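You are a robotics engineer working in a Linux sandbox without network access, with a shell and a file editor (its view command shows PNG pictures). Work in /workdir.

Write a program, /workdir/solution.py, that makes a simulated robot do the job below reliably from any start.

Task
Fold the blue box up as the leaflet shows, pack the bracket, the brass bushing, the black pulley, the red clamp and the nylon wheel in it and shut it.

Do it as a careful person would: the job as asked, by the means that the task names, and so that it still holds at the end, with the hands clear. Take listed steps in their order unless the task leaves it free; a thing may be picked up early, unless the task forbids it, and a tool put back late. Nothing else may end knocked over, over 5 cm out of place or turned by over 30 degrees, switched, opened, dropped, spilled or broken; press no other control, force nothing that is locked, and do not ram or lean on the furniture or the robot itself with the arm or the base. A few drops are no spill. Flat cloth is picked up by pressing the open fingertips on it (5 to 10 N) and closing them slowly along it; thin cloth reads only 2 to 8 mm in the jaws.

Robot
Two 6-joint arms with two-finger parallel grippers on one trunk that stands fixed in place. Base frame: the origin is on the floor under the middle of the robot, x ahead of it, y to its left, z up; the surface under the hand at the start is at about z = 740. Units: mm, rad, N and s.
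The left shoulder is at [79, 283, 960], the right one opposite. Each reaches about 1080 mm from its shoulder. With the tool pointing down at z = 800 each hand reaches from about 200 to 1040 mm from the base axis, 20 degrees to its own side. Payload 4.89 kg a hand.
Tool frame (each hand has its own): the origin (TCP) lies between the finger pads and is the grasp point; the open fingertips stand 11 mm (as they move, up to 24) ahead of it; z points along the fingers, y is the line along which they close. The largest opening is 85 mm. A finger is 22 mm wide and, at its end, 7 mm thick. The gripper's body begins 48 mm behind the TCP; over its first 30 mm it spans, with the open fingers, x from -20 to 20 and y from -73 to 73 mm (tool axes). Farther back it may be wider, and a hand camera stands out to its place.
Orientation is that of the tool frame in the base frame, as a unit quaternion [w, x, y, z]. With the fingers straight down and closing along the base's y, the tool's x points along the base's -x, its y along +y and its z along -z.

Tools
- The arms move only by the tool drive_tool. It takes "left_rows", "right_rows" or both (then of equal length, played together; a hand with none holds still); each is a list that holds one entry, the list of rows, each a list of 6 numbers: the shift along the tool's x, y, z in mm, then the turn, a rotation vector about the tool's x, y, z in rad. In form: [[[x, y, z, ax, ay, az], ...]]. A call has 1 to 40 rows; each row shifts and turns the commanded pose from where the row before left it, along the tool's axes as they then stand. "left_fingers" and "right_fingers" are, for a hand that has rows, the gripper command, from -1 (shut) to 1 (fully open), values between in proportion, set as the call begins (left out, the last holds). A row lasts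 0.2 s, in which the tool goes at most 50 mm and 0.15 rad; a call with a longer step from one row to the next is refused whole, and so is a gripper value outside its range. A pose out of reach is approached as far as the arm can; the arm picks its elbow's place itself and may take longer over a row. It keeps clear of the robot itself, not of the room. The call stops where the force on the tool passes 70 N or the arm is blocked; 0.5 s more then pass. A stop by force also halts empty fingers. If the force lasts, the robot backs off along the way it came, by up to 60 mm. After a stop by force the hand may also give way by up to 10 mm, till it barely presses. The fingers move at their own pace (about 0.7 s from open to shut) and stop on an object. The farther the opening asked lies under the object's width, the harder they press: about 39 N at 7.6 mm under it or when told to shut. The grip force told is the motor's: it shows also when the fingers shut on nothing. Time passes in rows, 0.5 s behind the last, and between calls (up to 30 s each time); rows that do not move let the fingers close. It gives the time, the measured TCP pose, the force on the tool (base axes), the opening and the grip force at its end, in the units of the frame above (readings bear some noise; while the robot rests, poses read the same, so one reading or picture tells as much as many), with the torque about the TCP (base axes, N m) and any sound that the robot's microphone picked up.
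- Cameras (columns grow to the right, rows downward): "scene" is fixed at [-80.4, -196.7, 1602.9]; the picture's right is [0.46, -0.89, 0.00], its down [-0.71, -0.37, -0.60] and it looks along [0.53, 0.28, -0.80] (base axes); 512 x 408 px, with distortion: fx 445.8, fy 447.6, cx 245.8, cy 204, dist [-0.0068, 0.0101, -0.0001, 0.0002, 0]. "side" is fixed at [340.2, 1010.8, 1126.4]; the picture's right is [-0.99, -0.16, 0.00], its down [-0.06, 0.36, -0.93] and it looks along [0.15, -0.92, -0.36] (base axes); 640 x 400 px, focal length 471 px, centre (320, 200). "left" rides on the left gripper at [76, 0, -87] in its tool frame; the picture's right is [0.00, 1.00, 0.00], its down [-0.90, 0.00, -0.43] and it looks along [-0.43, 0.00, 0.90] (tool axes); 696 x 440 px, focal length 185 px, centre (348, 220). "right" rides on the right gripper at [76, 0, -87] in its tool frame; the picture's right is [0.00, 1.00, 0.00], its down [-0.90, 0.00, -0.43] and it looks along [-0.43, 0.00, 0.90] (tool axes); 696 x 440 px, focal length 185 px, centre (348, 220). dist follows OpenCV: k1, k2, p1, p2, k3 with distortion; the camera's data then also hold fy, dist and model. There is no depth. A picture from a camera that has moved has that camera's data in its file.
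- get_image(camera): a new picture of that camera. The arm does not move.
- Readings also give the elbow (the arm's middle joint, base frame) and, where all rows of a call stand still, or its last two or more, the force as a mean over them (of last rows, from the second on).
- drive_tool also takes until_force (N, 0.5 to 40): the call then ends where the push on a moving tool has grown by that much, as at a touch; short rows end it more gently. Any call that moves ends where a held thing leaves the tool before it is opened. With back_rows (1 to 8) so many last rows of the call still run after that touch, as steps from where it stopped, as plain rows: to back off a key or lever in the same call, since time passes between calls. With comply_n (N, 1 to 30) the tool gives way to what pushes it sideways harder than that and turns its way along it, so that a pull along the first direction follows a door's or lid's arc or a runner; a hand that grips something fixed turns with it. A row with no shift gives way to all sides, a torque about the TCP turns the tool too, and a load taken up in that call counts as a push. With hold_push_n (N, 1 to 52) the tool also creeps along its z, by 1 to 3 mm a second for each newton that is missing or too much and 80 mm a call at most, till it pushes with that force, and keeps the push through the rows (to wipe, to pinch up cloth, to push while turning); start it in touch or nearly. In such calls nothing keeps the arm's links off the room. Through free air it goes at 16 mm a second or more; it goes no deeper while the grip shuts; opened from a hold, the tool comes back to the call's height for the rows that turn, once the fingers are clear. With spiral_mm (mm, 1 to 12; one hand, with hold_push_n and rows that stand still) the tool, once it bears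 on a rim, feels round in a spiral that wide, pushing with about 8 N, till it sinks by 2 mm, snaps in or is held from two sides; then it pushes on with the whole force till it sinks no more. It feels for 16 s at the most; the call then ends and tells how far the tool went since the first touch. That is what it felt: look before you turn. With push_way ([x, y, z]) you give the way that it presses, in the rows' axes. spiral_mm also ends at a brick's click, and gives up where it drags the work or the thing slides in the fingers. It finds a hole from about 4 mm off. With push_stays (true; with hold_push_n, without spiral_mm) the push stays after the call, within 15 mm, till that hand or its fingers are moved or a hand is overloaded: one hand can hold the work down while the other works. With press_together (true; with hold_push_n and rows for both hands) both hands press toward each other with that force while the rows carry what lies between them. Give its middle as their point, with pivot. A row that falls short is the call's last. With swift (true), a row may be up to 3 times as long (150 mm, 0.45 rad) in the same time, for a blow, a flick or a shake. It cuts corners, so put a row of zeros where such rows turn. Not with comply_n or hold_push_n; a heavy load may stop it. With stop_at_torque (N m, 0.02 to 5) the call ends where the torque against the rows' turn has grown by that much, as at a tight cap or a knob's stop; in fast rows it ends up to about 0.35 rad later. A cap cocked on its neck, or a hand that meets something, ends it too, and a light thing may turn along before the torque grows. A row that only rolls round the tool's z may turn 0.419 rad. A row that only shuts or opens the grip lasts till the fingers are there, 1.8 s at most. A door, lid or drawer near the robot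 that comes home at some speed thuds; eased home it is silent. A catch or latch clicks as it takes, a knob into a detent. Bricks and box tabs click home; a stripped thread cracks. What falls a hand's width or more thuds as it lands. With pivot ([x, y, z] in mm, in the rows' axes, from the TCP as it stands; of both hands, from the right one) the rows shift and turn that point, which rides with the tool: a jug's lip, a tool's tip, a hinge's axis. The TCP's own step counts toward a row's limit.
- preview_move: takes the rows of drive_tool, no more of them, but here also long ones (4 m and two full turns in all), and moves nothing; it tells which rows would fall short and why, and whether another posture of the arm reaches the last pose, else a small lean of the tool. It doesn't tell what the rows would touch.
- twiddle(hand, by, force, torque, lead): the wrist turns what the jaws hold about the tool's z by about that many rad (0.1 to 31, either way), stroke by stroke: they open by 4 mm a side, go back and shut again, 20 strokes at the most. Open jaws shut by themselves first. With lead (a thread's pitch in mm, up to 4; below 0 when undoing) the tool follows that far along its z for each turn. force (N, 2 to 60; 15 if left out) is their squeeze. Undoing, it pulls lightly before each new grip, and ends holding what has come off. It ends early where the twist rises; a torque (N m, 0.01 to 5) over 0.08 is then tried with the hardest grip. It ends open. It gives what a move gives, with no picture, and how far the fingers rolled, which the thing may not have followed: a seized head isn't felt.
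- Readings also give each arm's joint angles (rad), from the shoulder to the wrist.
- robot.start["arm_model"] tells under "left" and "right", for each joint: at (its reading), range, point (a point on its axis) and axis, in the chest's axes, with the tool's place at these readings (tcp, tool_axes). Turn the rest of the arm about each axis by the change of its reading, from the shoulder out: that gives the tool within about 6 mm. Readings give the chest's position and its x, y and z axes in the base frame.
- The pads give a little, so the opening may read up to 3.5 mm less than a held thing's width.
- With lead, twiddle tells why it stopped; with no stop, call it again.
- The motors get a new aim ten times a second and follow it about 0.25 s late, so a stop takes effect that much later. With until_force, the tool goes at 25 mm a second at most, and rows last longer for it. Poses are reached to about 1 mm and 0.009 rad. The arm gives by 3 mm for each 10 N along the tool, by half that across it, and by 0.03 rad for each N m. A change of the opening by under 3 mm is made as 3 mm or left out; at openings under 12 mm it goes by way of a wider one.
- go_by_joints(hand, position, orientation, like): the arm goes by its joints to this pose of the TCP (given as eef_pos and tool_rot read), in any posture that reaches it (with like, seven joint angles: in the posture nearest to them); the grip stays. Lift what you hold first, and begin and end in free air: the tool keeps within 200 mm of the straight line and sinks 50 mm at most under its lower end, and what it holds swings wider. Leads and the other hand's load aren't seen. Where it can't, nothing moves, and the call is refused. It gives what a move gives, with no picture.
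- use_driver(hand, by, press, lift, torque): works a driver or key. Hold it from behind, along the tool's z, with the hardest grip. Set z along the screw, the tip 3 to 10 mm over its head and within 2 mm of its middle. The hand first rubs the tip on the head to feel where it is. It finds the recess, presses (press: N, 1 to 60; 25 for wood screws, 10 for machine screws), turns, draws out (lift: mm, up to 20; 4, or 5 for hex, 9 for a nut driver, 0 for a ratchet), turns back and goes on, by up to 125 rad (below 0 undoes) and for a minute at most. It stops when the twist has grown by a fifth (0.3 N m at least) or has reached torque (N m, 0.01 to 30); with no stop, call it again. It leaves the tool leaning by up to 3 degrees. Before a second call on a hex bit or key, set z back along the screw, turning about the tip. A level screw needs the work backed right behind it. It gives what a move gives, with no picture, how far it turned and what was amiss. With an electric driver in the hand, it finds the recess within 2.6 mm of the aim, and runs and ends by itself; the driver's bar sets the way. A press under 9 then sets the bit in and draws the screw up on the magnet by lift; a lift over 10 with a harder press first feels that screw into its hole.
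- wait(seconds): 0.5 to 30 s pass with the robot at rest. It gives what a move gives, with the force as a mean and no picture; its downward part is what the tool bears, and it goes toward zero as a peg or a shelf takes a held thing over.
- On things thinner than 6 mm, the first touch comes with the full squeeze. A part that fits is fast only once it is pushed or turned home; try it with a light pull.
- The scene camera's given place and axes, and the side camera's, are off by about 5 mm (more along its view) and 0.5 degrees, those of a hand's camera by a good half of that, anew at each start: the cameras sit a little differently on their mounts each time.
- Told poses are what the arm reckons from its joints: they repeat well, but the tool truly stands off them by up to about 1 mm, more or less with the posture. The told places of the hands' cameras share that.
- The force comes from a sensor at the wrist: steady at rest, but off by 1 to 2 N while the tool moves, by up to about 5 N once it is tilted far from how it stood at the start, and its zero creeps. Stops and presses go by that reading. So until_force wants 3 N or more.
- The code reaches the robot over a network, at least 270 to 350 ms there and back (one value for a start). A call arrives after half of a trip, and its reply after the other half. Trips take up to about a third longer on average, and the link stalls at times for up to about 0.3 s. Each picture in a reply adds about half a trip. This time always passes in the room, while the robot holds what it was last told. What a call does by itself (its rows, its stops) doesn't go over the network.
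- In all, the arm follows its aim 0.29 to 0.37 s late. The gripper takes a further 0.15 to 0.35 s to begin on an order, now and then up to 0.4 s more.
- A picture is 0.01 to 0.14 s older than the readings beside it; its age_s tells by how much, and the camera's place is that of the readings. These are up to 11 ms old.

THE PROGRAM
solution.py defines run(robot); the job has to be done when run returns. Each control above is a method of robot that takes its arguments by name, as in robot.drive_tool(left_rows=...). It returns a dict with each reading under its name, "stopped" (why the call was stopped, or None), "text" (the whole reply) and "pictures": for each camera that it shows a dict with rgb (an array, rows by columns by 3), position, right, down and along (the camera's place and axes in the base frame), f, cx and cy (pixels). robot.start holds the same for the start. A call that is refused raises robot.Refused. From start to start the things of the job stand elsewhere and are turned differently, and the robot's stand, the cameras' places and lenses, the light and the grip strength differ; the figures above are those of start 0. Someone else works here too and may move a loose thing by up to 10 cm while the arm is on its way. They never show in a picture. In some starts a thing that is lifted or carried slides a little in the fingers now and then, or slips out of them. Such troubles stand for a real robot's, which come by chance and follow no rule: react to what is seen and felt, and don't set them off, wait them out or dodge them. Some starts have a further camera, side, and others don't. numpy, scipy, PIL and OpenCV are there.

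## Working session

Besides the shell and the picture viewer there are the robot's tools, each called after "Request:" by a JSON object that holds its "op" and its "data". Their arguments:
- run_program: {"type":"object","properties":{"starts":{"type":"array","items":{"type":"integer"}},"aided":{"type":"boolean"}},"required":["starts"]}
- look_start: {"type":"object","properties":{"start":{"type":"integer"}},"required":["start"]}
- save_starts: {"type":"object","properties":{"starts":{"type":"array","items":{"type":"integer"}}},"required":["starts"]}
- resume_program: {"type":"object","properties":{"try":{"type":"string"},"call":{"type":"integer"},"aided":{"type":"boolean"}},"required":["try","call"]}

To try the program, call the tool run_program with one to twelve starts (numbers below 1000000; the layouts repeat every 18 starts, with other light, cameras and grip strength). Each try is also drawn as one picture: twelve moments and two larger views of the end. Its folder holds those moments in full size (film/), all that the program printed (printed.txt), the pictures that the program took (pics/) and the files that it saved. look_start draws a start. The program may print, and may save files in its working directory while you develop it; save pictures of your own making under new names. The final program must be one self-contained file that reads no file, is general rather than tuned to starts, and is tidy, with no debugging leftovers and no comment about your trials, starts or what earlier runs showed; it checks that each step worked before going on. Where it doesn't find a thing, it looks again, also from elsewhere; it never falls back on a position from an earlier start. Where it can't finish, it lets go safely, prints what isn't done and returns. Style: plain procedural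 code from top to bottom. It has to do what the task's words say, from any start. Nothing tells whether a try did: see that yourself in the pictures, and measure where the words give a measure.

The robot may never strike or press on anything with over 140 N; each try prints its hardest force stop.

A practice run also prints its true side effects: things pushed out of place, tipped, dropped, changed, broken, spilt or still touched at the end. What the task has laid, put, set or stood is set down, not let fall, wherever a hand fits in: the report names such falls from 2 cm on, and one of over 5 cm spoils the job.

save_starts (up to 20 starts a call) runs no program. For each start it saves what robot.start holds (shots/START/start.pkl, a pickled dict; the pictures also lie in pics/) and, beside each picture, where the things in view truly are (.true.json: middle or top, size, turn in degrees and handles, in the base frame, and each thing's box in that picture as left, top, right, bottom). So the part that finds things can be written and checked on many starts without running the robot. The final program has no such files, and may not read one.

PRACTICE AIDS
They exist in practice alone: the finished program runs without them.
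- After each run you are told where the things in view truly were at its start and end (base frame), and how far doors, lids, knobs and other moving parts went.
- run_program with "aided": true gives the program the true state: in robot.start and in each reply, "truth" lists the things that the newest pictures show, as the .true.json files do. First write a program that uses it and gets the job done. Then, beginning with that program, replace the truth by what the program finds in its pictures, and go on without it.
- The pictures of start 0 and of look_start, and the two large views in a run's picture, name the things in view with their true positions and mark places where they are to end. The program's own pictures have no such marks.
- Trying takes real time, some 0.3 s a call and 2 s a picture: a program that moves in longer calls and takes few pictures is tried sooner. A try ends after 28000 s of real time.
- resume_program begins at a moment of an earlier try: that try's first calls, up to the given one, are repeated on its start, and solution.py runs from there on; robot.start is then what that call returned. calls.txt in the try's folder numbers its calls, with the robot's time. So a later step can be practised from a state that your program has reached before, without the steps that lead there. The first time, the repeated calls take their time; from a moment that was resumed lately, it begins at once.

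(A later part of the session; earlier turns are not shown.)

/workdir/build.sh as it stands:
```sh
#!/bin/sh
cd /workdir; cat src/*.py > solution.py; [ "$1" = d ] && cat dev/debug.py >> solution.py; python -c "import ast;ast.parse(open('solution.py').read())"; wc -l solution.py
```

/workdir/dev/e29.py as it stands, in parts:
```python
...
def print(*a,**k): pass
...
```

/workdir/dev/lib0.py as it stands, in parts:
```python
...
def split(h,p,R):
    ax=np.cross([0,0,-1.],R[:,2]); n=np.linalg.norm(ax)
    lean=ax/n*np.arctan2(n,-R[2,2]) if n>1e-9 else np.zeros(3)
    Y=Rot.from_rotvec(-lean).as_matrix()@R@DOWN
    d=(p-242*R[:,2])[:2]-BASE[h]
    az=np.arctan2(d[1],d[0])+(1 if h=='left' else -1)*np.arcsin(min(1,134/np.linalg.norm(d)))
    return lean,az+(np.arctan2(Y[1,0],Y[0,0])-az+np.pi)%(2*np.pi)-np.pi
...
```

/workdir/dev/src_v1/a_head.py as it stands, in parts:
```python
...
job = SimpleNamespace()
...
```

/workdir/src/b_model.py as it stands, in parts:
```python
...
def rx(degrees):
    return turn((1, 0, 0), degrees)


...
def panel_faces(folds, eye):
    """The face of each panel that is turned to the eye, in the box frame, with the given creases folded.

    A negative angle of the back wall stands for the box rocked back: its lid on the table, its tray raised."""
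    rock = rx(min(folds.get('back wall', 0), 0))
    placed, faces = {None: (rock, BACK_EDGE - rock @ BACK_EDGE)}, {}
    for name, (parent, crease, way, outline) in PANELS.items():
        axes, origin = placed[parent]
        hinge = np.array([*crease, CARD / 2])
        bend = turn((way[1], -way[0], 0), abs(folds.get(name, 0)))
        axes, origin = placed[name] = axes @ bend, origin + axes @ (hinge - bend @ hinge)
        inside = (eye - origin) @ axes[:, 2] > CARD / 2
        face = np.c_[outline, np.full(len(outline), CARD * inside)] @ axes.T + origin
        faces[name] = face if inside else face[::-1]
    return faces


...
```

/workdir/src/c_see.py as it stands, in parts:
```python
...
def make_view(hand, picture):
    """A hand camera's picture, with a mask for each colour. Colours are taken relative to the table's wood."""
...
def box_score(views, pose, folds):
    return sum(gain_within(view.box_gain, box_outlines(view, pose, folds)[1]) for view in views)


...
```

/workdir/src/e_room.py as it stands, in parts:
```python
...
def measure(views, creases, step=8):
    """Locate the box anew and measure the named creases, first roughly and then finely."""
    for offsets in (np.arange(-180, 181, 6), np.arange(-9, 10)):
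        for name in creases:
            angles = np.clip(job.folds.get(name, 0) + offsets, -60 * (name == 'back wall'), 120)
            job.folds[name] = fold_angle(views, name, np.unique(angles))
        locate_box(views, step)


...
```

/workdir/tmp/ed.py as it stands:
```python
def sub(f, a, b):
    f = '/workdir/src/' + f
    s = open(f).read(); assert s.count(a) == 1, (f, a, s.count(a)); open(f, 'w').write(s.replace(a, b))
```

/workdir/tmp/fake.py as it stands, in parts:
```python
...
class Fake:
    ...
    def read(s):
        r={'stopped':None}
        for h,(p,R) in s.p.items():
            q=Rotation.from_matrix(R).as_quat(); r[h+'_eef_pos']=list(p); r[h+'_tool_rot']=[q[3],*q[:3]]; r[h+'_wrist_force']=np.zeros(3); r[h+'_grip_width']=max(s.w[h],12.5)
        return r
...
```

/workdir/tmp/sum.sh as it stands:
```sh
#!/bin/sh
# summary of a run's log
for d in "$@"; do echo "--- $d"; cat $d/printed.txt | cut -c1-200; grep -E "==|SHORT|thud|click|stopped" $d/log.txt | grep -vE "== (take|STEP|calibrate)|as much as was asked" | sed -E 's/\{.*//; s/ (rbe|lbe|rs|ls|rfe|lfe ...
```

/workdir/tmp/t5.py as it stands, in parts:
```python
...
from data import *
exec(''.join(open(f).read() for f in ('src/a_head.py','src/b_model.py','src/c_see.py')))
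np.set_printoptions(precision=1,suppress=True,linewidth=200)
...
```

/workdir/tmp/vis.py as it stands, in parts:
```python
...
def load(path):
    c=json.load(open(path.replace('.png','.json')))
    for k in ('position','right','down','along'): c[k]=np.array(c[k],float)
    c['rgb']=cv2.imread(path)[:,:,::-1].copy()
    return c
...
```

```bash
cd /workdir && tmp/sum.sh runs/072_start20{1,2,3,5,6,7} | grep -vE "slide_box" | head -150
```

```text
--- runs/072_start201
While turning in the front ears: stopped in row 3 (right hand): the force on the tool passed its limit at 76 N (the readings are from after the stop); the commanded pose is now the measured one
While turning in the front ears: stopped in row 3 (right hand): the force on the tool passed its limit at 78 N (the readings are from after the stop); the commanded pose is now the measured one
While turning in the front ears: stopped in row 3 (right hand): the force on the tool passed its limit at 75 N (the readings are from after the stop); the commanded pose is now the measured one
While turning in the front ears: stopped in row 3 (right hand): the force on the tool passed its limit at 76 N (the readings are from after the stop); the commanded pose is now the measured one
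Not done: turning in the front ears, locking the front wall, turning in the back ears, raising the back wall, folding the left wing, folding the right wing, folding the flap, standing the tray on the 
== survey [535.6 130.3 739.7 -12. ] err [-0.4 -1.7  0. ] true  
== left side [116.0] [490.2 118.7 739.1  -8.9] err [-0.8 -2.3  0.1] true lbe=-32 ls=92
== right side [94.0] [489.9 118.9 739.1  -8.4] err [-1.1 -2.1  0.6] true lbe=-32 rbe=-29 rfe=-29 ls=86
#108 296s fold_ears>swing_ear R [-119.  -101.4   44.7] F [-1.2 -0.3  6.3] w 0.0 stopped in row 3 (right hand): the force on the tool passed its limit 
== survey [490.5 120.2 739.1  -9.5] err [-0.5 -1.8  0.5] true lbe=-33 rbe=-29 rs=92 rfe=88 lfe=-27 ls=81 
#139 383s fold_ears>swing_ear R [-118.7 -101.    45. ] F [-1.6 -2.2  6.6] w 0.0 stopped in row 3 (right hand): the force on the tool passed its limit 
== survey [490.2 121.  739.1 -10.6] err [-0.8 -1.   0.4] true lbe=-33 rbe=-29 rs=92 lfe=-27 ls=81 
#170 472s fold_ears>swing_ear R [-119.9 -100.7   44.9] F [-4.8 -2.7  7.8] w 4.0 stopped in row 3 (right hand): the force on the tool passed its limit 
== survey [490.8 121.9 739.1 -11.7] err [-1.2 -1.1  0.3] true lbe=-33 rbe=-29 rs=92 lfe=-27 ls=81 
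#201 559s fold_ears>swing_ear R [-118.  -100.8   44.7] F [-2.2 -1.9  7.2] w 0.0 stopped in row 3 (right hand): the force on the tool passed its limit 
--- runs/072_start202
While turning in the front ears: stopped in row 4 (right hand): the force on the tool passed its limit at 72 N (the readings are from after the stop); the commanded pose is now the measured one
While turning in the front ears: stopped in row 5 (right hand): the force on the tool passed its limit at 70 N (the readings are from after the stop); the commanded pose is now the measured one
While turning in the front ears: a front ear still sticks out
While turning in the front ears: a front ear still sticks out
Not done: turning in the front ears, locking the front wall, turning in the back ears, raising the back wall, folding the left wing, folding the right wing, folding the flap, standing the tray on the 
== survey [655.6  92.8 739.7  50.1] err [0.6 0.8 0.1] true  
== left side [115.0] [653.6  80.3 739.5  21.8] err [ 0.6  0.3 -0.2] true lbe=-28
== right side [89.0] [654.6  80.  739.5  22.2] err [0.6 0.  0.2] true rbe=-18 rfe=-18 lbe=-28 ls=86
#134 367s fold_ears>swing_ear R [-116.  -104.5   45.3] F [-1.3  0.1  8.6] w 0.0 stopped in row 4 (right hand): the force on the tool passed its limit 
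== survey [653.7  79.5 739.5  20.5] err [0.7 0.5 0.5] true rbe=-18 lbe=-27 ls=80 lfe=-19 
#165 454s fold_ears>swing_ear R [-110.2 -105.    42.2] F [-2.   0.5 11.7] w 0.0 stopped in row 5 (right hand): the force on the tool passed its limit 
== survey [653.8  78.3 739.5  19.7] err [ 0.8  0.3 -0.3] true rbe=-18 rfe=92 lbe=-26 ls=83 lfe=-13 
== right front ear left front ear [96.0, 3.0] [657.   78.1 739.5  20. ] err [ 1.  -0.9  0. ] true rbe=-18 rfe=92 lbe=-26 lfe=86
== survey [657.   79.4 739.5  20.1] err [1.  0.4 0.1] true rbe=-18 rfe=92 lbe=-26 lfe=86 
== right front ear left front ear [96.0, 2.0] [659.9  79.5 739.5  20.8] err [ 0.9 -1.5 -0.2] true rbe=-18 rfe=92 lbe=-26 lfe=87
--- runs/072_start203
While turning in the front ears: a front ear still sticks out
While turning in the front ears: a front ear still sticks out
The box is folded, packed and shut.
== survey [419.7  65.4 739.9 -21. ] err [ 0.7 -0.6  0. ] true  
== left side [92.0] [423.4  79.4 740.6 -27.1] err [ 0.4 -0.6 -0.1] true lbe=-28
== right side [88.0] [422.7  79.7 740.6 -26.6] err [ 0.7 -0.3  0.4] true rbe=-13 rs=87 rfe=-13 lbe=-28 ls=88
== right front ear left front ear [119.0, 9.0] [419.4 125.2 740.6 -37.8] err [ 0.4 -0.8  0.2] true rbe=-13 rs=88 rfe=10 lbe=-28 ls=88 lfe=-28
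== survey [418.2 125.3 740.6 -37.9] err [-0.8 -0.7  0.1] true rbe=-13 rs=88 rfe=10 lbe=-28 ls=88 lfe=-28 
== right front ear left front ear [12.0, 109.0] [422.3  83.1 741.  -26.4] err [ 0.3 -0.9 -0.4] true rbe=-13 rs=87 rfe=10 lbe=-28 ls=92
== survey [421.5  83.  741.  -26.5] err [-0.5 -1.  -0.5] true rbe=-13 rs=87 rfe=10 lbe=-28 ls=92 
== right front ear left front ear [102.0, 22.0] [421.7  84.5 741.  -27.2] err [-0.3 -0.5 -0.2] true rbe=-13 rs=88 rfe=88 lbe=-28 ls=92
== front wall [91.0] [424.   83.  741.  -27.2] err [ 1.  -1.  -0.2] true rbe=-13 wt=79 iw=100 lbe=-28 ls=92
#218 605s lock_front_wall>press R [  0.6 -82.4  52.5] F [ 0.2 -1.6  8.9] w 0.0  click, click 
== front wall left side right side [89.0, 92.0, 93.0] [423.8  83.  741.  -27.3] err [ 0.8 -1.  -0.3] true rbe=-13 wt=91 iw=88 lbe=-28 ls=92
== right back ear left back ear [93.0, 98.0] [423.8  82.6 741.  -27.3] err [-0.2 -1.4 -0.3] true rbe=92 wt=91 iw=88 lbe=92
== back wall [0.0] [423.6  82.6 741.  -27.4] err [-0.4 -1.4 -0.4] true rbe=92 wt=91 iw=88 lbe=92
== back wall [36.0] [423.1  81.8 741.  -27.1] err [ 0.1 -1.2 -0.1] true bw=37 rbe=92 wt=90 iw=89 lbe=92
== back wall left wing [-31.0, 95.0] [423.9  80.2 741.  -27.3] err [ -6.1 -13.8  -0.3] true bw=32 wt=90 iw=89 lbe=92
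== back wall right wing [-31.0, 96.0] [424.7  79.6 741.  -26.8] err [ -6.3 -13.4   0.2] true rlw=94 bw=31 wt=90 iw=89 lbe=92
== back wall flap [-32.0, 66.0] [424.9  78.8 741.  -26.8] err [ -6.1 -13.2   0.2] true rlw=94 bw=31 wt=90 iw=89 lbe=92
== back wall [31.0] [424.7  77.8 741.  -26.9] err [-0.3 -1.2  0.1] true rlw=94 bw=33 wt=89 iw=90 lbe=92
== [] [424.4  77.9 741.  -27. ] err [-0.6 -1.1 -0. ] true lf=65 rlw=94 llw=93 bw=33 wt=89 iw=90 lbe=92
== lid_angle 95.0 [424.4  76.4 741.  -27.2] err [ 0.4 -1.6 -0.2] true lf=87 l=93 rlw=94 llw=93 bw=33 wt=89 iw=90
--- runs/072_start205
While turning in the front ears: stopped in row 5 (right hand): the force on the tool passed its limit at 70 N (the readings are from after the stop); the commanded pose is now the measured one
While turning in the front ears: stopped in row 3 (right hand): the force on the tool passed its limit at 75 N (the readings are from after the stop); the commanded pose is now the measured one
While turning in the front ears: stopped in row 3 (right hand): the force on the tool passed its limit at 74 N (the readings are from after the stop); the commanded pose is now the measured one
While turning in the front ears: stopped in row 5 (right hand): the force on the tool passed its limit at 70 N (the readings are from after the stop); the commanded pose is now the measured one
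Not done: turning in the front ears, locking the front wall, turning in the back ears, raising the back wall, folding the left wing, folding the right wing, folding the flap, standing the tray on the 
== survey [488.1 173.5 740.2  -0.1] err [ 0.1  0.5 -0.1] true  
== left side [118.0] [529.  146.3 740.    0.1] err [1.  0.3 0.1] true lbe=-30 ls=92
== right side [92.0] [529.3 145.7 740.    0.5] err [ 0.3 -0.3 -0.5] true rbe=-24 lbe=-30 rfe=-24 ls=88
#107 296s fold_ears>swing_ear R [-119.7 -101.2   40.4] F [-1.2 -0.7  5.1] w 0.0 stopped in row 5 (right hand): the force on the tool passed its limit 
== survey [528.9 146.5 740.   -0.4] err [-0.1  0.5 -0.4] true rbe=-24 lbe=-30 rfe=88 lfe=-24 ls=81 
#138 385s fold_ears>swing_ear R [-117.4 -102.5   44.9] F [-1.2 -2.1  8.6] w 0.0 stopped in row 3 (right hand): the force on the tool passed its limit 
== survey [528.  146.7 740.   -1.6] err [ 0.  -0.3 -0.6] true rbe=-24 lbe=-31 lfe=-24 ls=80 
#169 473s fold_ears>swing_ear R [-118.5 -101.    44.7] F [-2.7 -2.2  9.8] w 0.0 stopped in row 3 (right hand): the force on the tool passed its limit 
== survey [527.  147.3 740.   -2.9] err [-0.   0.3  0.1] true rbe=-24 lbe=-31 lfe=-24 ls=81 
#199 561s fold_ears>swing_ear R [-119.2 -100.6   40.6] F [-4.4 -1.6 10.9] w 0.0 stopped in row 5 (right hand): the force on the tool passed its limit 
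--- runs/072_start206
While turning in the front ears: stopped in row 3 (right hand): the force on the tool passed its limit at 73 N (the readings are from after the stop); the commanded pose is now the measured one
While turning in the front ears: stopped in row 3 (right hand): the force on the tool passed its limit at 78 N (the readings are from after the stop); the commanded pose is now the measured one
While turning in the front ears: stopped in row 3 (right hand): the force on the tool passed its limit at 80 N (the readings are from after the stop); the commanded pose is now the measured one
While turning in the front ears: stopped in row 3 (right hand): the force on the tool passed its limit at 78 N (the readings are from after the stop); the commanded pose is now the measured one
Not done: turning in the front ears, locking the front wall, turning in the back ears, raising the back wall, folding the left wing, folding the right wing, folding the flap, standing the tray on the 
== survey [404.  253.7 739.6   8.8] err [-0.   1.7 -0.2] true  
== left side [120.0] [528.2  53.1 739.6  12. ] err [ 0.2  1.1 -0. ] true lbe=-28
== right side [92.0] [528.5  52.6 739.6  12.4] err [-0.5  0.6 -0.6] true rbe=-23 rfe=-23 ls=86 lbe=-28
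#159 405s fold_ears>swing_ear R [-114.9 -102.9   40.8] F [-2.2 -0.2  7.6] w 0.0 stopped in row 3 (right hand): the force on the tool passed its limit 
== survey [528.9  51.8 739.6  11.9] err [-0.1  0.8 -0.1] true rbe=-23 lfe=-23 ls=81 lbe=-28 
#190 490s fold_ears>swing_ear R [-117.5 -100.8   44.4] F [-1.4 -0.3  8.1] w 0.0 stopped in row 3 (right hand): the force on the tool passed its limit 
== survey [528.   51.2 739.6  10.8] err [ 0.   0.2 -0.2] true rbe=-23 lfe=-23 ls=80 lbe=-28 
#221 576s fold_ears>swing_ear R [-117.2 -102.4   45.2] F [-3.4 -1.6  8.7] w 7.5 stopped in row 3 (right hand): the force on the tool passed its limit 
== survey [527.5  50.3 739.6   9.9] err [-0.5  0.3 -0.1] true rbe=-23 rfe=92 lfe=-23 ls=80 lbe=-28 
#252 662s fold_ears>swing_ear R [-118.1 -100.6   44.9] F [0.5 0.1 6. ] w 6.1 stopped in row 3 (right hand): the force on the tool passed its limit at 
--- runs/072_start207
While turning in the front ears: a front ear still sticks out
While turning in the front ears: a front ear still sticks out
The box is folded, packed and shut.
== survey [410.2 106.1 740.1   0.4] err [0.2 0.1 0.4] true  
== left side [94.0] [428.1  81.  739.7 -20.1] err [ 0.1  0.  -0.1] true lbe=-29
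== right side [90.0] [427.3  81.2 739.7 -19.6] err [-0.7  0.2  0.4] true rbe=-16 rs=88 rfe=-16 lbe=-29 ls=86
== right front ear left front ear [8.0, 111.0] [441.6  82.6 739.7 -12.7] err [-0.4 -0.4  0.3] true rbe=-16 rs=88 lfe=-7 lbe=-29 ls=92
== survey [441.2  82.9 739.7 -12.8] err [-0.8 -0.1  0.2] true rbe=-16 rs=88 lfe=-7 lbe=-29 ls=92 
== right front ear left front ear [95.0, 13.0] [430.9  80.9 739.7 -21.1] err [-0.1 -0.1 -0.1] true rbe=-16 lfe=-7 lbe=-29
== survey [430.6  81.2 739.7 -21.1] err [-0.4  0.2 -0.1] true rbe=-16 lfe=-7 lbe=-29 
== right front ear left front ear [102.0, 105.0] [433.3  81.  739.7 -20.5] err [-0.7 -0.  -0.5] true rbe=-16 lbe=-29 ls=92
== front wall [90.0] [436.2  80.1 739.7 -20.5] err [ 0.2  0.1 -0.5] true rbe=-16 wt=80 iw=100 lbe=-29 ls=92
#244 656s lock_front_wall>press R [ -0.6 -83.7  52.9] F [-0.5 -1.9  7.9] w 0.0  click, click 
== front wall left side right side [89.0, 93.0, 93.0] [436.2  80.1 739.7 -20.5] err [ 0.2  0.1 -0.5] true rbe=-16 wt=90 iw=89 lbe=-29 ls=92
== right back ear left back ear [94.0, 106.0] [436.2  80.2 739.7 -20.6] err [-0.8  0.2 -0.6] true rbe=92 wt=90 iw=89 lbe=93
== back wall [-1.0] [436.   79.6 739.7 -20.5] err [-1.  -0.4 -0.5] true rbe=92 wt=90 iw=89 lbe=93
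== back wall [36.0] [435.7  78.6 739.7 -20.5] err [-0.3 -0.4  0.5] true rbe=92 bw=36 wt=90 iw=90 lbe=93
== back wall left wing [-31.0, 99.0] [435.9  77.2 739.7 -20.4] err [ -6.1 -12.8   0.6] true bw=31 wt=90 iw=90 lbe=93
== back wall right wing [-31.0, 97.0] [437.2  76.6 739.7 -19.8] err [ -5.8 -13.4   0.2] true rlw=95 bw=31 wt=90 iw=90 lbe=92
== back wall flap [29.0, 69.0] [437.8  78.  739.7 -19.9] err [-1.2  1.   0.1] true rlw=95 lf=66 bw=30 wt=90 iw=90 lbe=92 llw=94
== [] [437.9  77.1 739.7 -19.8] err [-1.1  0.1  0.2] true rlw=95 lf=66 bw=30 wt=90 iw=90 lbe=92 llw=94
== lid_angle 93.0 [437.3  75.4 739.7 -19.9] err [-0.7 -0.6  0.1] true rlw=95 l=93 lf=87 bw=30 wt=90 iw=89 lbe=92 llw=94
```

```bash
cd /workdir && grep -nE "swing_ear|fold_ears" runs/072_start203/log.txt | head -60; ls runs/072_start203 runs/072_start203/pics | head -60; ls start0 start0/pics
```

```text
106:#97 264s fold_ears>hold L [ 0.3 54.6 32.3] F [-0.8  2.8  2.8] w 0.0   
107:#98 266s fold_ears>hold>descend L [ 0.2 54.5 10.3] F [-1.1  2.9  3. ] w 0.0   
108:#99 268s fold_ears>hold>press L [ 0.1 54.5  7.4] F [-5.   0.2 24.4] w 0.0   
109:#100 272s fold_ears>swing_ear R [ 125.6 -100.9   80.2] F [ 0.4 -0.5 -0.1] w 0.0   
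110:#101 274s fold_ears>swing_ear R [ 125.3 -100.4   25.1] F [ 0.6 -0.8 -0.1] w 0.0   
111:#102 279s fold_ears>swing_ear R [ 64.4 -62.5  13.5] F [  2.5 -17.3   2.3] w 0.0   
112:#104 286s fold_ears>swing_ear R [  59.9 -106.1   79.6] F [ 0.7 -0.8 -0.1] w 0.0   
113:#105 289s fold_ears>swing_ear R [108.9 -39.9  80.1] F [ 0.1 -0.2 -0.1] w 0.0   
114:#106 290s fold_ears>swing_ear>rise R [108.3 -40.1 130. ] F [ 0.8 -0.9 -0.1] w 0.0   
115:#107 293s fold_ears>swing_ear R [-125.7 -101.7   79.6] F [ 0.8 -0.8  0.6] w 0.0   
116:#108 295s fold_ears>swing_ear R [-126.1 -101.3   24.6] F [ 0.6 -0.6  0.5] w 0.0   
117:#109 300s fold_ears>swing_ear R [-65.  -56.8  14.4] F [ 0.9 -0.9  0.1] w 0.0   
118:#111 306s fold_ears>swing_ear R [ -60.7 -106.2   79.5] F [ 0.5 -0.5  0.3] w 0.0   
119:#112 310s fold_ears>swing_ear R [-110.2  -39.8   79.4] F [ 0.5 -0.6  0.3] w 0.0   
120:#113 311s fold_ears>swing_ear>rise R [-110.4  -40.2  129.8] F [ 0.1 -0.6  0.4] w 0.0   
121:#114 313s fold_ears>inspect>park>rise L [ -0.2 142.5 152.7] F [-1.3  1.7  2.4] w 0.0   
122:#115 318s fold_ears>inspect>park L [-137.6  401.3  315. ] F [0.4 0.9 0.7] w 0.0   
123:#116 322s fold_ears>inspect>look R [ 55.6   0.6 203.6] F [ 0.5 -0.6  0.2] w 85.2   
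124:#117 PIC right fold_ears>inspect>look
159:#147 399s fold_ears>hold L [-1.4 54.4 33.2] F [-0.8  2.   3.3] w 0.0   
160:#148 402s fold_ears>hold>descend L [-0.8 55.2 11.1] F [-0.6  2.   2.7] w 0.0   
161:#149 404s fold_ears>hold>press L [-0.4 55.1  6.7] F [-4.9  1.5 23.5] w 0.0   
162:#150 408s fold_ears>swing_ear R [-125.2 -101.7   79.9] F [ 0.4 -0.5  0.7] w 0.0   
163:#151 410s fold_ears>swing_ear R [-125.1 -101.9   24.8] F [ 0.8 -0.6  0.1] w 0.0   
164:#152 415s fold_ears>swing_ear R [-64.  -57.5  14.7] F [ 0.9 -1.7  0.2] w 0.0   
165:#154 422s fold_ears>swing_ear R [ -59.9 -106.8   79.8] F [ 0.8 -1.2 -0.1] w 0.0   
166:#155 425s fold_ears>swing_ear R [-108.9  -41.2   79.4] F [ 1.  -0.9  0.2] w 0.0   
167:#156 426s fold_ears>swing_ear>rise R [-109.5  -41.1  130.1] F [ 0.7 -0.9 -0.5] w 0.0   
168:#157 428s fold_ears>inspect>park>rise L [ -0.9 143.3 152.1] F [-1.4  1.9  2.3] w 0.0   
169:#158 433s fold_ears>inspect>park L [-138.2  398.2  314.2] F [-0.2  0.9 -0.1] w 0.0   
170:#159 437s fold_ears>inspect>look R [ 56.3  -0.  203.3] F [ 0.4 -0.5 -0.1] w 85.2   
171:#160 PIC right fold_ears>inspect>look
191:#177 484s fold_ears>hold L [ 1.  54.5 33.7] F [-1.5  2.8  2.6] w 0.0   
192:#178 486s fold_ears>hold>descend L [ 0.9 54.8 11.3] F [-1.   2.6  3.3] w 0.0   
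193:#179 489s fold_ears>hold>press L [ 1.1 54.7  6.7] F [-5.5  0.6 27.4] w 0.0   
194:#180 493s fold_ears>swing_ear R [ 126.1 -101.9   80.1] F [ 0.5 -0.6  0.3] w 0.0   
195:#181 494s fold_ears>swing_ear R [ 126.  -101.5   25.5] F [ 0.5 -0.9  0.4] w 0.0   
196:#182 500s fold_ears>swing_ear R [ 64.7 -57.6  15.4] F [-0.1 -1.4  0.2] w 0.0   
197:#184 506s fold_ears>swing_ear R [  60.9 -106.9   80. ] F [ 1.  -0.6 -0.3] w 0.0   
198:#185 509s fold_ears>swing_ear R [109.  -40.6  80.1] F [ 0.3 -0.6 -0.2] w 0.0   
199:#186 510s fold_ears>swing_ear>rise R [108.9 -40.8 130.3] F [ 0.6 -0.6 -0.2] w 0.0   
200:#187 512s fold_ears>inspect>park>rise L [  0.6 142.6 152.8] F [-1.1  2.5  2.7] w 0.0   
201:#188 517s fold_ears>inspect>park L [-133.1  399.3  316.5] F [-0.8  0.7  0.7] w 0.0   
202:#189 521s fold_ears>inspect>look R [ 56.3  -0.6 205.1] F [ 0.5 -0.6 -0.1] w 84.8   
203:#190 PIC right fold_ears>inspect>look
242:#224 619s fold_ears>hold R [  0.4 -10.5  33.9] F [-0.8 -0.7  0. ] w 0.0   
243:#225 622s fold_ears>hold>descend R [  0.5 -10.7  11.4] F [-1.2 -0.4  0.5] w 0.0   
244:#226 624s fold_ears>hold>press R [  0.6 -10.3   8. ] F [-2.9 -3.7 24.9] w 0.0   
245:#227 628s fold_ears>swing_ear L [125.7 100.8  81.3] F [-0.6  0.7  1.2] w 0.0   
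246:#228 630s fold_ears>swing_ear L [124.8 101.2  24.6] F [-0.4  1.   1.7] w 0.0   
247:#229 636s fold_ears>swing_ear L [63.3 57.4 14.1] F [-0.9  1.9  1.7] w 0.0   
248:#231 642s fold_ears>swing_ear L [ 59.3 106.5  79.5] F [0.5 1.4 0.5] w 0.0   
249:#232 643s fold_ears>swing_ear>rise L [ 59.2 106.5 129.8] F [0.  0.8 0. ] w 0.0   
250:#233 646s fold_ears>swing_ear L [-125.1  101.9   79.1] F [-0.2  1.6  1.2] w 0.0   
251:#234 648s fold_ears>swing_ear L [-125.5  101.7   24. ] F [-0.4  0.8  0.6] w 0.0   
252:#235 653s fold_ears>swing_ear L [-63.8  57.8  13.9] F [0.8 2.  0.2] w 0.0   
253:#237 659s fold_ears>swing_ear L [-59.3 106.5  79.3] F [-0.3  1.1  1.3] w 0.0   
254:#238 660s fold_ears>swing_ear>rise L [-60.  106.9 129.9] F [-0.7  0.1  0.3] w 0.0   
255:#239 663s fold_ears>inspect>park>rise R [  1.  -99.2 149.1] F [-0.4 -0.   0. ] w 0.0   
256:#240 666s fold_ears>inspect>park R [ 319.6 -489.5  315.5] F [ 0.  -0.7 -0.2] w 0.0   
runs/072_start203:
calls.txt
film
film.png
job.pkl
log.txt
pics
printed.txt
snap_146.pkl
snap_176.pkl
snap_190.pkl
snap_223.pkl
snap_242.pkl
snap_264.pkl
snap_282.pkl
snap_301.pkl
snap_318.pkl
snap_327.pkl
snap_340.pkl
snap_354.pkl
snap_368.pkl
snap_382.pkl
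snap_396.pkl
snap_43.pkl
snap_61.pkl
snap_79.pkl
snap_96.pkl
solution.py

runs/072_start203/pics:
000_left.json
000_left.png
000_right.json
000_right.png
000_scene.json
000_scene.png
000_side.json
000_side.png
007_left.json
007_left.png
010_left.json
010_left.png
012_left.json
012_left.png
017_right.json
017_right.png
019_right.json
019_right.png
022_right.json
022_right.png
026_right.json
026_right.png
056_left.json
056_left.png
058_left.json
058_left.png
061_left.json
061_left.png
064_left.json
064_left.png
start0:
pics

start0/pics:
000_left.json
000_left.png
000_right.json
000_right.png
000_scene.json
000_scene.png
000_side.json
000_side.png
```

```bash
cd /workdir && python - <<'E'
import sys; sys.path.insert(0,'tmp')
from ed import sub
sub('b_model.py', """    rock = rx(min(folds.get('back wall', 0), 0))
    placed, faces""", """    rock = rx(min(folds.get('back wall', 0), 0))
    folds = {**folds, 'back wall': abs(folds.get('back wall', 0))}
    placed, faces""")
sub('b_model.py', "abs(folds.get(name, 0)))", "folds.get(name, 0))")
sub('e_room.py', """    for offsets in (np.arange(-180, 181, 6), np.arange(-9, 10)):
        for name in creases:
            angles = np.clip(job.folds.get(name, 0) + offsets, -60 * (name == 'back wall'), 120)
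""", """    for offsets in [np.arange(-180, 181, 6)] * 2 + [np.arange(-9, 10)]:
        for name in creases:
            angles = np.clip(job.folds.get(name, 0) + offsets, -60 * name.endswith(('back wall', 'ear')), 100)
""")
E
./build.sh; cat runs/072_start203/pics/117_right.json | head -40; ls tmp | head -80; grep -n "make_view" tmp/*.py dev/*.py | head
```

```text
1266 solution.py
a.png
b.png
cal.pkl
data.py
ed.py
fake.py
goals.pkl
kin.py
leaflet.png
map0.png
map1.png
maps.pkl
maps.py
mk.sh
o1.py
o10.png
o6.png
ov0.png
ov1.png
ov2.png
overview.py
r.py
res.npy
sheet.py
sum.sh
t1.py
t11.py
t12.py
t13.py
t14.py
t2.py
t20.py
t21.py
t22.py
t23.py
t3.py
t4.py
t5.py
t6.py
t7.py
t8.py
t9.py
v.png
vis.py
x1.py
tmp/t11.py:10:    S.measure([S.make_view('left', pic('runs/048_start1/pics/' + f))], cr)
tmp/t11.py:12:v = S.make_view('left', pic('runs/048_start1/pics/' + f))
tmp/t11.py:18:v = S.make_view('left', pic('runs/048_start1/pics/' + f))
tmp/t12.py:12:        v = S.make_view('left', pic(f))
tmp/t13.py:7:    p = pic(f); v = S.make_view('right', p)
tmp/t14.py:17:        p = pic(f); v = S.make_view(f.split('_')[-1], p)
tmp/t2.py:9:    views=[make_view(c['hand'],c) for c in V]
tmp/t20.py:10:        f = f'shots/{s}/pics/000_{h}'; p = pic(f); v = S.make_view(h, p)
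tmp/t21.py:21:        f = f'shots/{s}/pics/000_{h}'; p = pic(f); v = S.make_view(h, p); F, ref, ref0 = feats(p); refs.append(ref)
tmp/t22.py:10:        f = f'shots/{s}/pics/000_{h}'; p = pic(f); v = S.make_view(h, p)cat: runs/072_start203/pics/117_right.json: No such file or directory
```

View /workdir/start0/pics/000_scene.png

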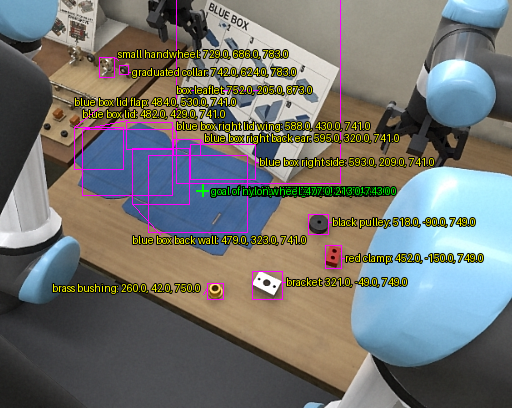

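```bash
cd /workdir && cat tmp/t11.py; ls runs/072_start203/pics | tr '\n' ' '; grep -n "PIC" runs/072_start203/log.txt | sed -n 18,30p
```

```text
import json, pickle, cv2, numpy as np, sys, time
sys.path.insert(0, '/workdir'); import solution as S
np.set_printoptions(precision=1, suppress=True)
def pic(f):
    d = json.load(open(f + '.json')); d['rgb'] = cv2.imread(f + '.png')[..., ::-1]; return d
print(json.load(open('runs/048_start1/pics/471_left.json')))
S.job.__dict__.update(pickle.load(open('runs/048_start1/snap_22.pkl', 'rb'))[1])
for f, cr in (('471_left', ['back wall', 'left wing']), ('491_left', ['back wall', 'right wing'])):
    t = time.time()
    S.measure([S.make_view('left', pic('runs/048_start1/pics/' + f))], cr)
    print(S.job.pose, [S.job.folds[c] for c in cr], time.time() - t)
v = S.make_view('left', pic('runs/048_start1/pics/' + f))
im = cv2.resize(cv2.imread('runs/048_start1/pics/' + f + '.png'), None, fx=3, fy=3, interpolation=cv2.INTER_CUBIC)
for o in S.box_outlines(v, S.job.pose, {**S.job.folds, 'left wing': 93, 'right wing': 96})[1]:
    cv2.polylines(im, [np.round((o + 0.5) * 3 - 0.5).astype(np.int32)], True, (0, 255, 255), 1)
cv2.imwrite('tmp/a.png', im[60:780, 360:1680])
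f = '471_left'
v = S.make_view('left', pic('runs/048_start1/pics/' + f))
S.job.folds['right wing'] = 0; S.measure([v], ['back wall', 'left wing'])
print(S.job.pose, [(a, round(S.box_score([v], S.job.pose, {**S.job.folds, 'left wing': a}))) for a in range(84, 112, 2)])
src = cv2.imread('runs/048_start1/pics/' + f + '.png')
m = np.dstack([v.masks['blue'] * 255, v.masks['wood'] * 120, v.masks['wood'] * 200]).astype(np.uint8)
out = []
for s in (src, m):
    im = cv2.resize(s, None, fx=6, fy=6, interpolation=cv2.INTER_NEAREST)
    for o in S.box_outlines(v, S.job.pose, {**S.job.folds, 'left wing': 93})[1]:
        cv2.polylines(im, [np.round((o + 0.5) * 6 - 0.5).astype(np.int32)], True, (0, 255, 255), 1)
    out.append(im[50 * 6:110 * 6, 320 * 6:510 * 6])
cv2.imwrite('tmp/a.png', np.vstack(out))
000_left.json 000_left.png 000_right.json 000_right.png 000_scene.json 000_scene.png 000_side.json 000_side.png 007_left.json 007_left.png 010_left.json 010_left.png 012_left.json 012_left.png 017_right.json 017_right.png 019_right.json 019_right.png 022_right.json 022_right.png 026_right.json 026_right.png 056_left.json 056_left.png 058_left.json 058_left.png 061_left.json 061_left.png 064_left.json 064_left.png 066_left.json 066_left.png 072_right.json 072_right.png 074_right.json 074_right.png 077_right.json 077_right.png 079_right.json 079_right.png 102_left.json 102_left.png 122_left.json 122_left.png 147_right.json 147_right.png 152_left.json 152_left.png 154_left.json 154_left.png 156_left.json 156_left.png 159_right.json 159_right.png 162_right.json 162_right.png 164_right.json 164_right.png 180_left.json 180_left.png 196_right.json 196_right.png 200_left.json 200_left.png 202_left.json 202_left.png 204_left.json 204_left.png 208_right.json 208_right.png 210_right.json 210_right.png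 212_right.json 212_right.png 229_right.json 229_right.png 257_right.json 257_right.png 265_right.json 265_right.png 286_left.json 286_left.png 289_right.json 289_right.png 309_right.json 309_right.png 329_left.json 329_left.png 349_left.json 349_left.png 367_left.json 367_left.png 377_right.json 377_right.png 379_right.json 379_right.png 390_right.json 390_right.png 393_right.json 393_right.png 405_right.json 405_right.png 408_right.json 408_right.png 419_right.json 419_right.png 422_right.json 422_right.png 434_right.json 434_right.png 437_right.json 437_right.png 448_right.json 448_right.png 451_right.json 451_right.png 476_right.json 476_right.png 478_right.json 478_right.png 103:#96 PIC left crease>inspect>look
124:#117 PIC right fold_ears>inspect>look
129:#121 PIC left survey>look_round>look
131:#123 PIC left survey>look_round>look
133:#125 PIC left survey>look_round>look
136:#128 PIC right survey>look_round>look
138:#130 PIC right survey>look_round>look
140:#132 PIC right survey>look_round>look
156:#146 PIC left make_room>slide_box>look
171:#160 PIC right fold_ears>inspect>look
176:#164 PIC left survey>look_round>look
178:#166 PIC left survey>look_round>look
180:#168 PIC left survey>look_round>look
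```

```bash
cd /workdir && cat > tmp/t30.py <<'E'
import json, pickle, cv2, numpy as np, sys, time, glob, re, os
sys.path.insert(0, '/workdir'); import solution as S
np.set_printoptions(precision=1, suppress=True, linewidth=200)
def pic(f):
    d = json.load(open(f + '.json')); d['rgb'] = cv2.imread(f + '.png')[..., ::-1]; return d
for d in sorted(glob.glob('runs/072_*') + glob.glob('runs/063_*')):
    lines = open(d + '/log.txt').read().split('\n')
    files = sorted(f[:-4] for f in glob.glob(d + '/pics/*.png') if '/000_' not in f)
    k = -1; snap = None
    for i, l in enumerate(lines):
        m = re.match(r'== STEP .* after call (\d+)', l)
        if m: snap = m.group(1)
        if ' PIC ' in l:
            k += 1
            if 'fold_ears>inspect' in l:
                S.job.__dict__.update(pickle.load(open(f'{d}/snap_{snap}.pkl', 'rb'))[1])
                end = 'front' if 'front' in lines[i + 1] else 'back'
                ears = [f'{s} {end} ear' for s in ('right', 'left')]
                for s in ('left side', 'right side'): S.job.folds[s] = 90
                v = S.make_view(l.split()[2], pic(files[k]))
                t = time.time(); S.measure([v], ears)
                sc = [[S.box_score([v], S.job.pose, {**S.job.folds, e: a}) for a in (-20, -10, 0, 10, 20, 30, 45, 90)] for e in ears]
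                print(d[5:], [S.job.folds[e] for e in ears], *[np.round(np.array(s) - s[-1]).astype(int) for s in sc], re.findall(r'[rl]%se=\S+' % end[0], lines[i + 1]), round(time.time() - t, 1))
E
python tmp/t30.py
```

```text
063_start107 [94.0, 99.0] [-200 -243 -262 -197  -99  -53  -29    0] [-253 -368 -374 -173  -62  -43  -27    0] ['rfe=89', 'lfe=87'] 0.5
063_start107 [96.0, 100.0] [-195 -248 -250 -183 -122  -76  -42    0] [-284 -419 -407 -249 -129  -86  -52    0] ['rbe=93', 'lbe=94'] 0.5
063_start122 [100.0, 99.0] [-220 -300 -311 -228 -128  -69  -40    0] [-280 -376 -392 -205  -75  -41  -25    0] ['rfe=89', 'lfe=88'] 0.5
063_start122 [95.0, 99.0] [-173 -249 -257 -188 -126  -71  -41    0] [-202 -320 -317 -170  -84  -56  -34    0] ['rbe=92', 'lbe=93'] 0.4
063_start123 [95.0, 100.0] [-194 -267 -275 -216 -115  -68  -29    0] [-279 -405 -410 -210  -74  -37  -24    0] ['rfe=88', 'lfe=88'] 0.4
063_start123 [100.0, 98.0] [-205 -254 -256 -186 -120  -78  -50    0] [-203 -334 -304 -170  -80  -44  -26    0] ['rbe=91', 'lbe=95'] 0.4
063_start124 [96.0, 99.0] [-205 -262 -277 -209 -114  -64  -35    0] [-239 -354 -369 -174  -63  -43  -27    0] ['rfe=90', 'lfe=88'] 0.4
063_start124 [95.0, 100.0] [-198 -254 -248 -180 -118  -77  -47    0] [-314 -422 -394 -234 -123  -69  -47    0] ['lbe=93', 'rbe=91'] 0.4
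063_start127 [100.0, 99.0] [-210 -268 -283 -218 -124  -72  -40    0] [-233 -353 -363 -172  -64  -38  -25    0] ['rfe=91', 'lfe=89'] 0.4
063_start127 [95.0, 98.0] [-206 -267 -260 -189 -126  -79  -44    0] [-253 -380 -377 -215 -114  -71  -50    0] ['rbe=92', 'lbe=94'] 0.4
063_start7 [94.0, 100.0] [-205 -291 -302 -220 -116  -70  -41    0] [-214 -328 -333 -153  -48  -32  -21    0] ['rfe=89', 'lfe=93'] 0.4
063_start7 [94.0, 99.0] [-177 -228 -222 -157 -108  -60  -37    0] [-235 -315 -310 -174  -86  -51  -30    0] ['rbe=91', 'lbe=94'] 0.4
072_start200 [94.0, 100.0] [-201 -259 -281 -202  -99  -64  -40    0] [-236 -360 -372 -174  -67  -41  -21    0] ['rfe=88', 'lfe=86'] 0.4
072_start200 [94.0, 99.0] [-186 -234 -230 -161 -100  -82  -39    0] [-287 -385 -362 -222 -120  -70  -40    0] ['rbe=91', 'lbe=93'] 0.4
072_start202 [100.0, 94.0] [-202 -259 -284 -218 -124  -72  -40    0] [-230 -357 -348 -168  -50  -33  -24    0] ['rfe=92', 'lfe=86'] 0.4
072_start202 [100.0, 96.0] [-183 -263 -283 -223 -122  -69  -37    0] [-241 -360 -369 -179  -62  -50  -28    0] ['rfe=92', 'lfe=87'] 0.4
072_start203 [10.0, -32.0] [-109  -55  100  166   83   50   31    0] [  61 -235 -503 -354  -78   -9   20    0] ['rfe=10', 'lfe=-28'] 0.5
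072_start203 [10.0, 99.0] [-79   6 164 219 160  96  52   0] [-248 -414 -410 -209  -82  -46  -28    0] ['rfe=10', 'lfe=89'] 0.4
072_start203 [100.0, 100.0] [-190 -252 -271 -204 -107  -65  -36    0] [-314 -406 -437 -227  -87  -59  -37    0] ['rfe=88', 'lfe=89'] 0.5
072_start203 [94.0, 97.0] [-211 -270 -272 -204 -136  -79  -41    0] [-302 -409 -397 -234 -104  -64  -42    0] ['rbe=92', 'lbe=92'] 0.5
072_start204 [94.0, 100.0] [-195 -269 -277 -219 -118  -63  -30    0] [-306 -405 -412 -210  -73  -42  -24    0] ['lfe=86', 'rfe=89'] 0.5
072_start204 [95.0, 99.0] [-196 -250 -249 -183 -123  -78  -44    0] [-293 -427 -411 -268 -136  -86  -49    0] ['lbe=92', 'rbe=93'] 0.5
072_start207 [97.0, -6.0] [-235 -296 -306 -243 -148  -84  -47    0] [-152   22   40   61   70   59   34    0] ['rfe=89', 'lfe=-7'] 0.5
072_start207 [95.0, -6.0] [-199 -279 -300 -235 -113  -61  -46    0] [-208  149  132   67  115   92   70    0] ['rfe=91', 'lfe=-7'] 0.5
072_start207 [100.0, 100.0] [-210 -283 -288 -229 -124  -69  -47    0] [-275 -415 -431 -223  -78  -54  -36    0] ['rfe=91', 'lfe=90'] 0.4
072_start207 [95.0, 99.0] [-203 -252 -247 -177 -115  -92  -48    0] [-254 -365 -339 -197  -91  -55  -37    0] ['rbe=92', 'lbe=93'] 0.4
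072_start208 [95.0, 99.0] [-210 -258 -260 -184  -95  -63  -32    0] [-228 -394 -396 -193  -65  -38  -28    0] ['rfe=89', 'lfe=89'] 0.4
072_start208 [100.0, 97.0] [-176 -229 -226 -159 -103  -74  -41    0] [-273 -365 -345 -207 -117  -70  -44    0] ['rbe=91', 'lbe=94'] 0.4
072_start209 [96.0, 100.0] [-191 -242 -272 -204 -107  -64  -35    0] [-238 -367 -363 -170  -65  -44  -29    0] ['rfe=89', 'lfe=90'] 0.4
072_start209 [94.0, 98.0] [-195 -249 -242 -175 -114  -66  -32    0] [-247 -332 -322 -167  -78  -56  -28    0] ['rbe=92', 'lbe=92'] 0.4
072_start210 [94.0, 99.0] [-199 -272 -278 -213 -119  -65  -34    0] [-247 -359 -373 -182  -66  -38  -24    0] ['rfe=89', 'lfe=87'] 0.4
072_start210 [94.0, 97.0] [-182 -239 -232 -164  -99  -72  -36    0] [-305 -417 -403 -264 -134  -88  -50    0] ['lbe=92', 'rbe=92'] 0.4
072_start211 [93.0, 98.0] [-213 -278 -288 -229 -128  -76  -41    0] [-247 -361 -368 -179  -70  -46  -28    0] ['rfe=88', 'lfe=87'] 0.4
072_start211 [95.0, 99.0] [-195 -264 -245 -191 -126  -83  -41    0] [-264 -412 -382 -225 -118  -75  -37    0] ['rbe=93', 'lbe=92'] 0.4
```

```bash
cd /workdir && cat > tmp/t31.py <<'E'
import json, pickle, cv2, numpy as np, sys, time, glob, re, os
sys.path.insert(0, '/workdir'); import solution as S
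np.set_printoptions(precision=1, suppress=True, linewidth=200)
def pic(f):
    d = json.load(open(f + '.json')); d['rgb'] = cv2.imread(f + '.png')[..., ::-1]; return d
for d in sorted(glob.glob('runs/072_*') + glob.glob('runs/063_*')):
    lines = open(d + '/log.txt').read().split('\n')
    files = sorted(f[:-4] for f in glob.glob(d + '/pics/*.png') if '/000_' not in f)
    k = -1; snap = None
    for i, l in enumerate(lines):
        m = re.match(r'== STEP .* after call (\d+)', l)
        if m: snap = m.group(1)
        if ' PIC ' in l:
            k += 1
            if 'crease>inspect' in l and ' side' in lines[i + 1]:
                side = 'left' if 'left side' in lines[i + 1] else 'right'
                v = S.make_view(l.split()[2], pic(files[k])); out = []
                for names in ([side + ' side'], [side + ' side', side + ' front ear', side + ' back ear']):
                    S.job.__dict__.update(pickle.load(open(f'{d}/snap_{snap}.pkl', 'rb'))[1])
                    if side == 'right': S.job.folds['left side'] = 90
                    S.measure([v], names); out.append([S.job.folds[e] for e in names])
                print(d[5:], side, *out, re.findall(r' %s(?:s|fe|be)=\S+' % side[0], lines[i + 1]))
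E
python tmp/t31.py
```

```text
063_start107 left [88.0] [89.0, -16.0, -15.0] [' lbe=-15', ' ls=88']
063_start107 right [89.0] [90.0, -21.0, -22.0] [' rbe=-21', ' rs=89', ' rfe=-21']
063_start122 left [90.0] [90.0, 100.0, -21.0] [' lbe=-20', ' ls=89']
063_start122 right [92.0] [91.0, 100.0, -24.0] [' rbe=-25', ' rs=90', ' rfe=-25']
063_start123 left [89.0] [89.0, 89.0, -15.0] [' ls=88', ' lbe=-15']
063_start123 right [94.0] [93.0, 99.0, -27.0] [' rbe=-27', ' rs=91', ' rfe=-27']
063_start124 left [89.0] [89.0, -18.0, -17.0] [' lbe=-17', ' ls=88']
063_start124 right [93.0] [93.0, 99.0, -29.0] [' rbe=-28', ' rs=91', ' rfe=-28']
063_start127 left [91.0] [90.0, 100.0, -24.0] [' ls=90', ' lbe=-23']
063_start127 right [95.0] [93.0, 99.0, -30.0] [' rbe=-30', ' rs=92', ' rfe=-30']
063_start7 left [89.0] [89.0, -16.0, -16.0] [' lbe=-15', ' ls=88']
063_start7 right [91.0] [91.0, -19.0, -19.0] [' rbe=-18', ' rs=89', ' rfe=-18']
072_start200 left [91.0] [91.0, 100.0, -24.0] [' lbe=-24', ' ls=90']
072_start200 right [94.0] [92.0, 100.0, -27.0] [' rbe=-26', ' rs=91', ' rfe=-26']
072_start201 left [94.0] [93.0, 100.0, -33.0] [' lbe=-32', ' ls=92']
072_start201 right [95.0] [94.0, 99.0, -30.0] [' rbe=-29', ' rs=91', ' rfe=-29']
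072_start202 left [93.0] [92.0, 99.0, -28.0] [' lbe=-28', ' ls=91']
072_start202 right [90.0] [90.0, -19.0, -19.0] [' rbe=-18', ' rs=89', ' rfe=-18']
072_start203 left [92.0] [92.0, 100.0, -28.0] [' lbe=-28', ' ls=91']
072_start203 right [88.0] [89.0, -14.0, -14.0] [' rbe=-13', ' rs=87', ' rfe=-13']
072_start204 left [92.0] [91.0, 99.0, -25.0] [' ls=90', ' lbe=-24']
072_start204 right [88.0] [89.0, -16.0, -16.0] [' rs=88', ' rfe=-15', ' rbe=-15']
072_start205 left [92.0] [92.0, 75.0, -30.0] [' lbe=-30', ' ls=92']
072_start205 right [92.0] [91.0, -25.0, -23.0] [' rbe=-24', ' rs=90', ' rfe=-24']
072_start206 left [93.0] [92.0, 100.0, -29.0] [' ls=91', ' lbe=-28']
072_start206 right [92.0] [92.0, 98.0, -24.0] [' rbe=-23', ' rs=90', ' rfe=-23']
072_start207 left [94.0] [93.0, 98.0, -30.0] [' lbe=-29', ' ls=91']
072_start207 right [90.0] [91.0, -17.0, -18.0] [' rbe=-16', ' rs=88', ' rfe=-16']
072_start208 left [91.0] [90.0, 100.0, -23.0] [' ls=90', ' lbe=-22']
072_start208 right [91.0] [92.0, 100.0, -24.0] [' rbe=-22', ' rs=90', ' rfe=-22']
072_start209 left [92.0] [92.0, 99.0, -28.0] [' ls=91', ' lbe=-28']
072_start209 right [92.0] [92.0, 99.0, -27.0] [' rbe=-25', ' rs=90', ' rfe=-25']
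072_start210 left [92.0] [91.0, 99.0, -27.0] [' lbe=-27', ' ls=91']
072_start210 right [92.0] [92.0, 99.0, -24.0] [' rbe=-24', ' rs=90', ' rfe=-24']
072_start211 left [93.0] [92.0, 100.0, -28.0] [' lbe=-28', ' ls=91']
072_start211 right [92.0] [93.0, 91.0, -24.0] [' rbe=-21', ' rs=89', ' rfe=-21']
```

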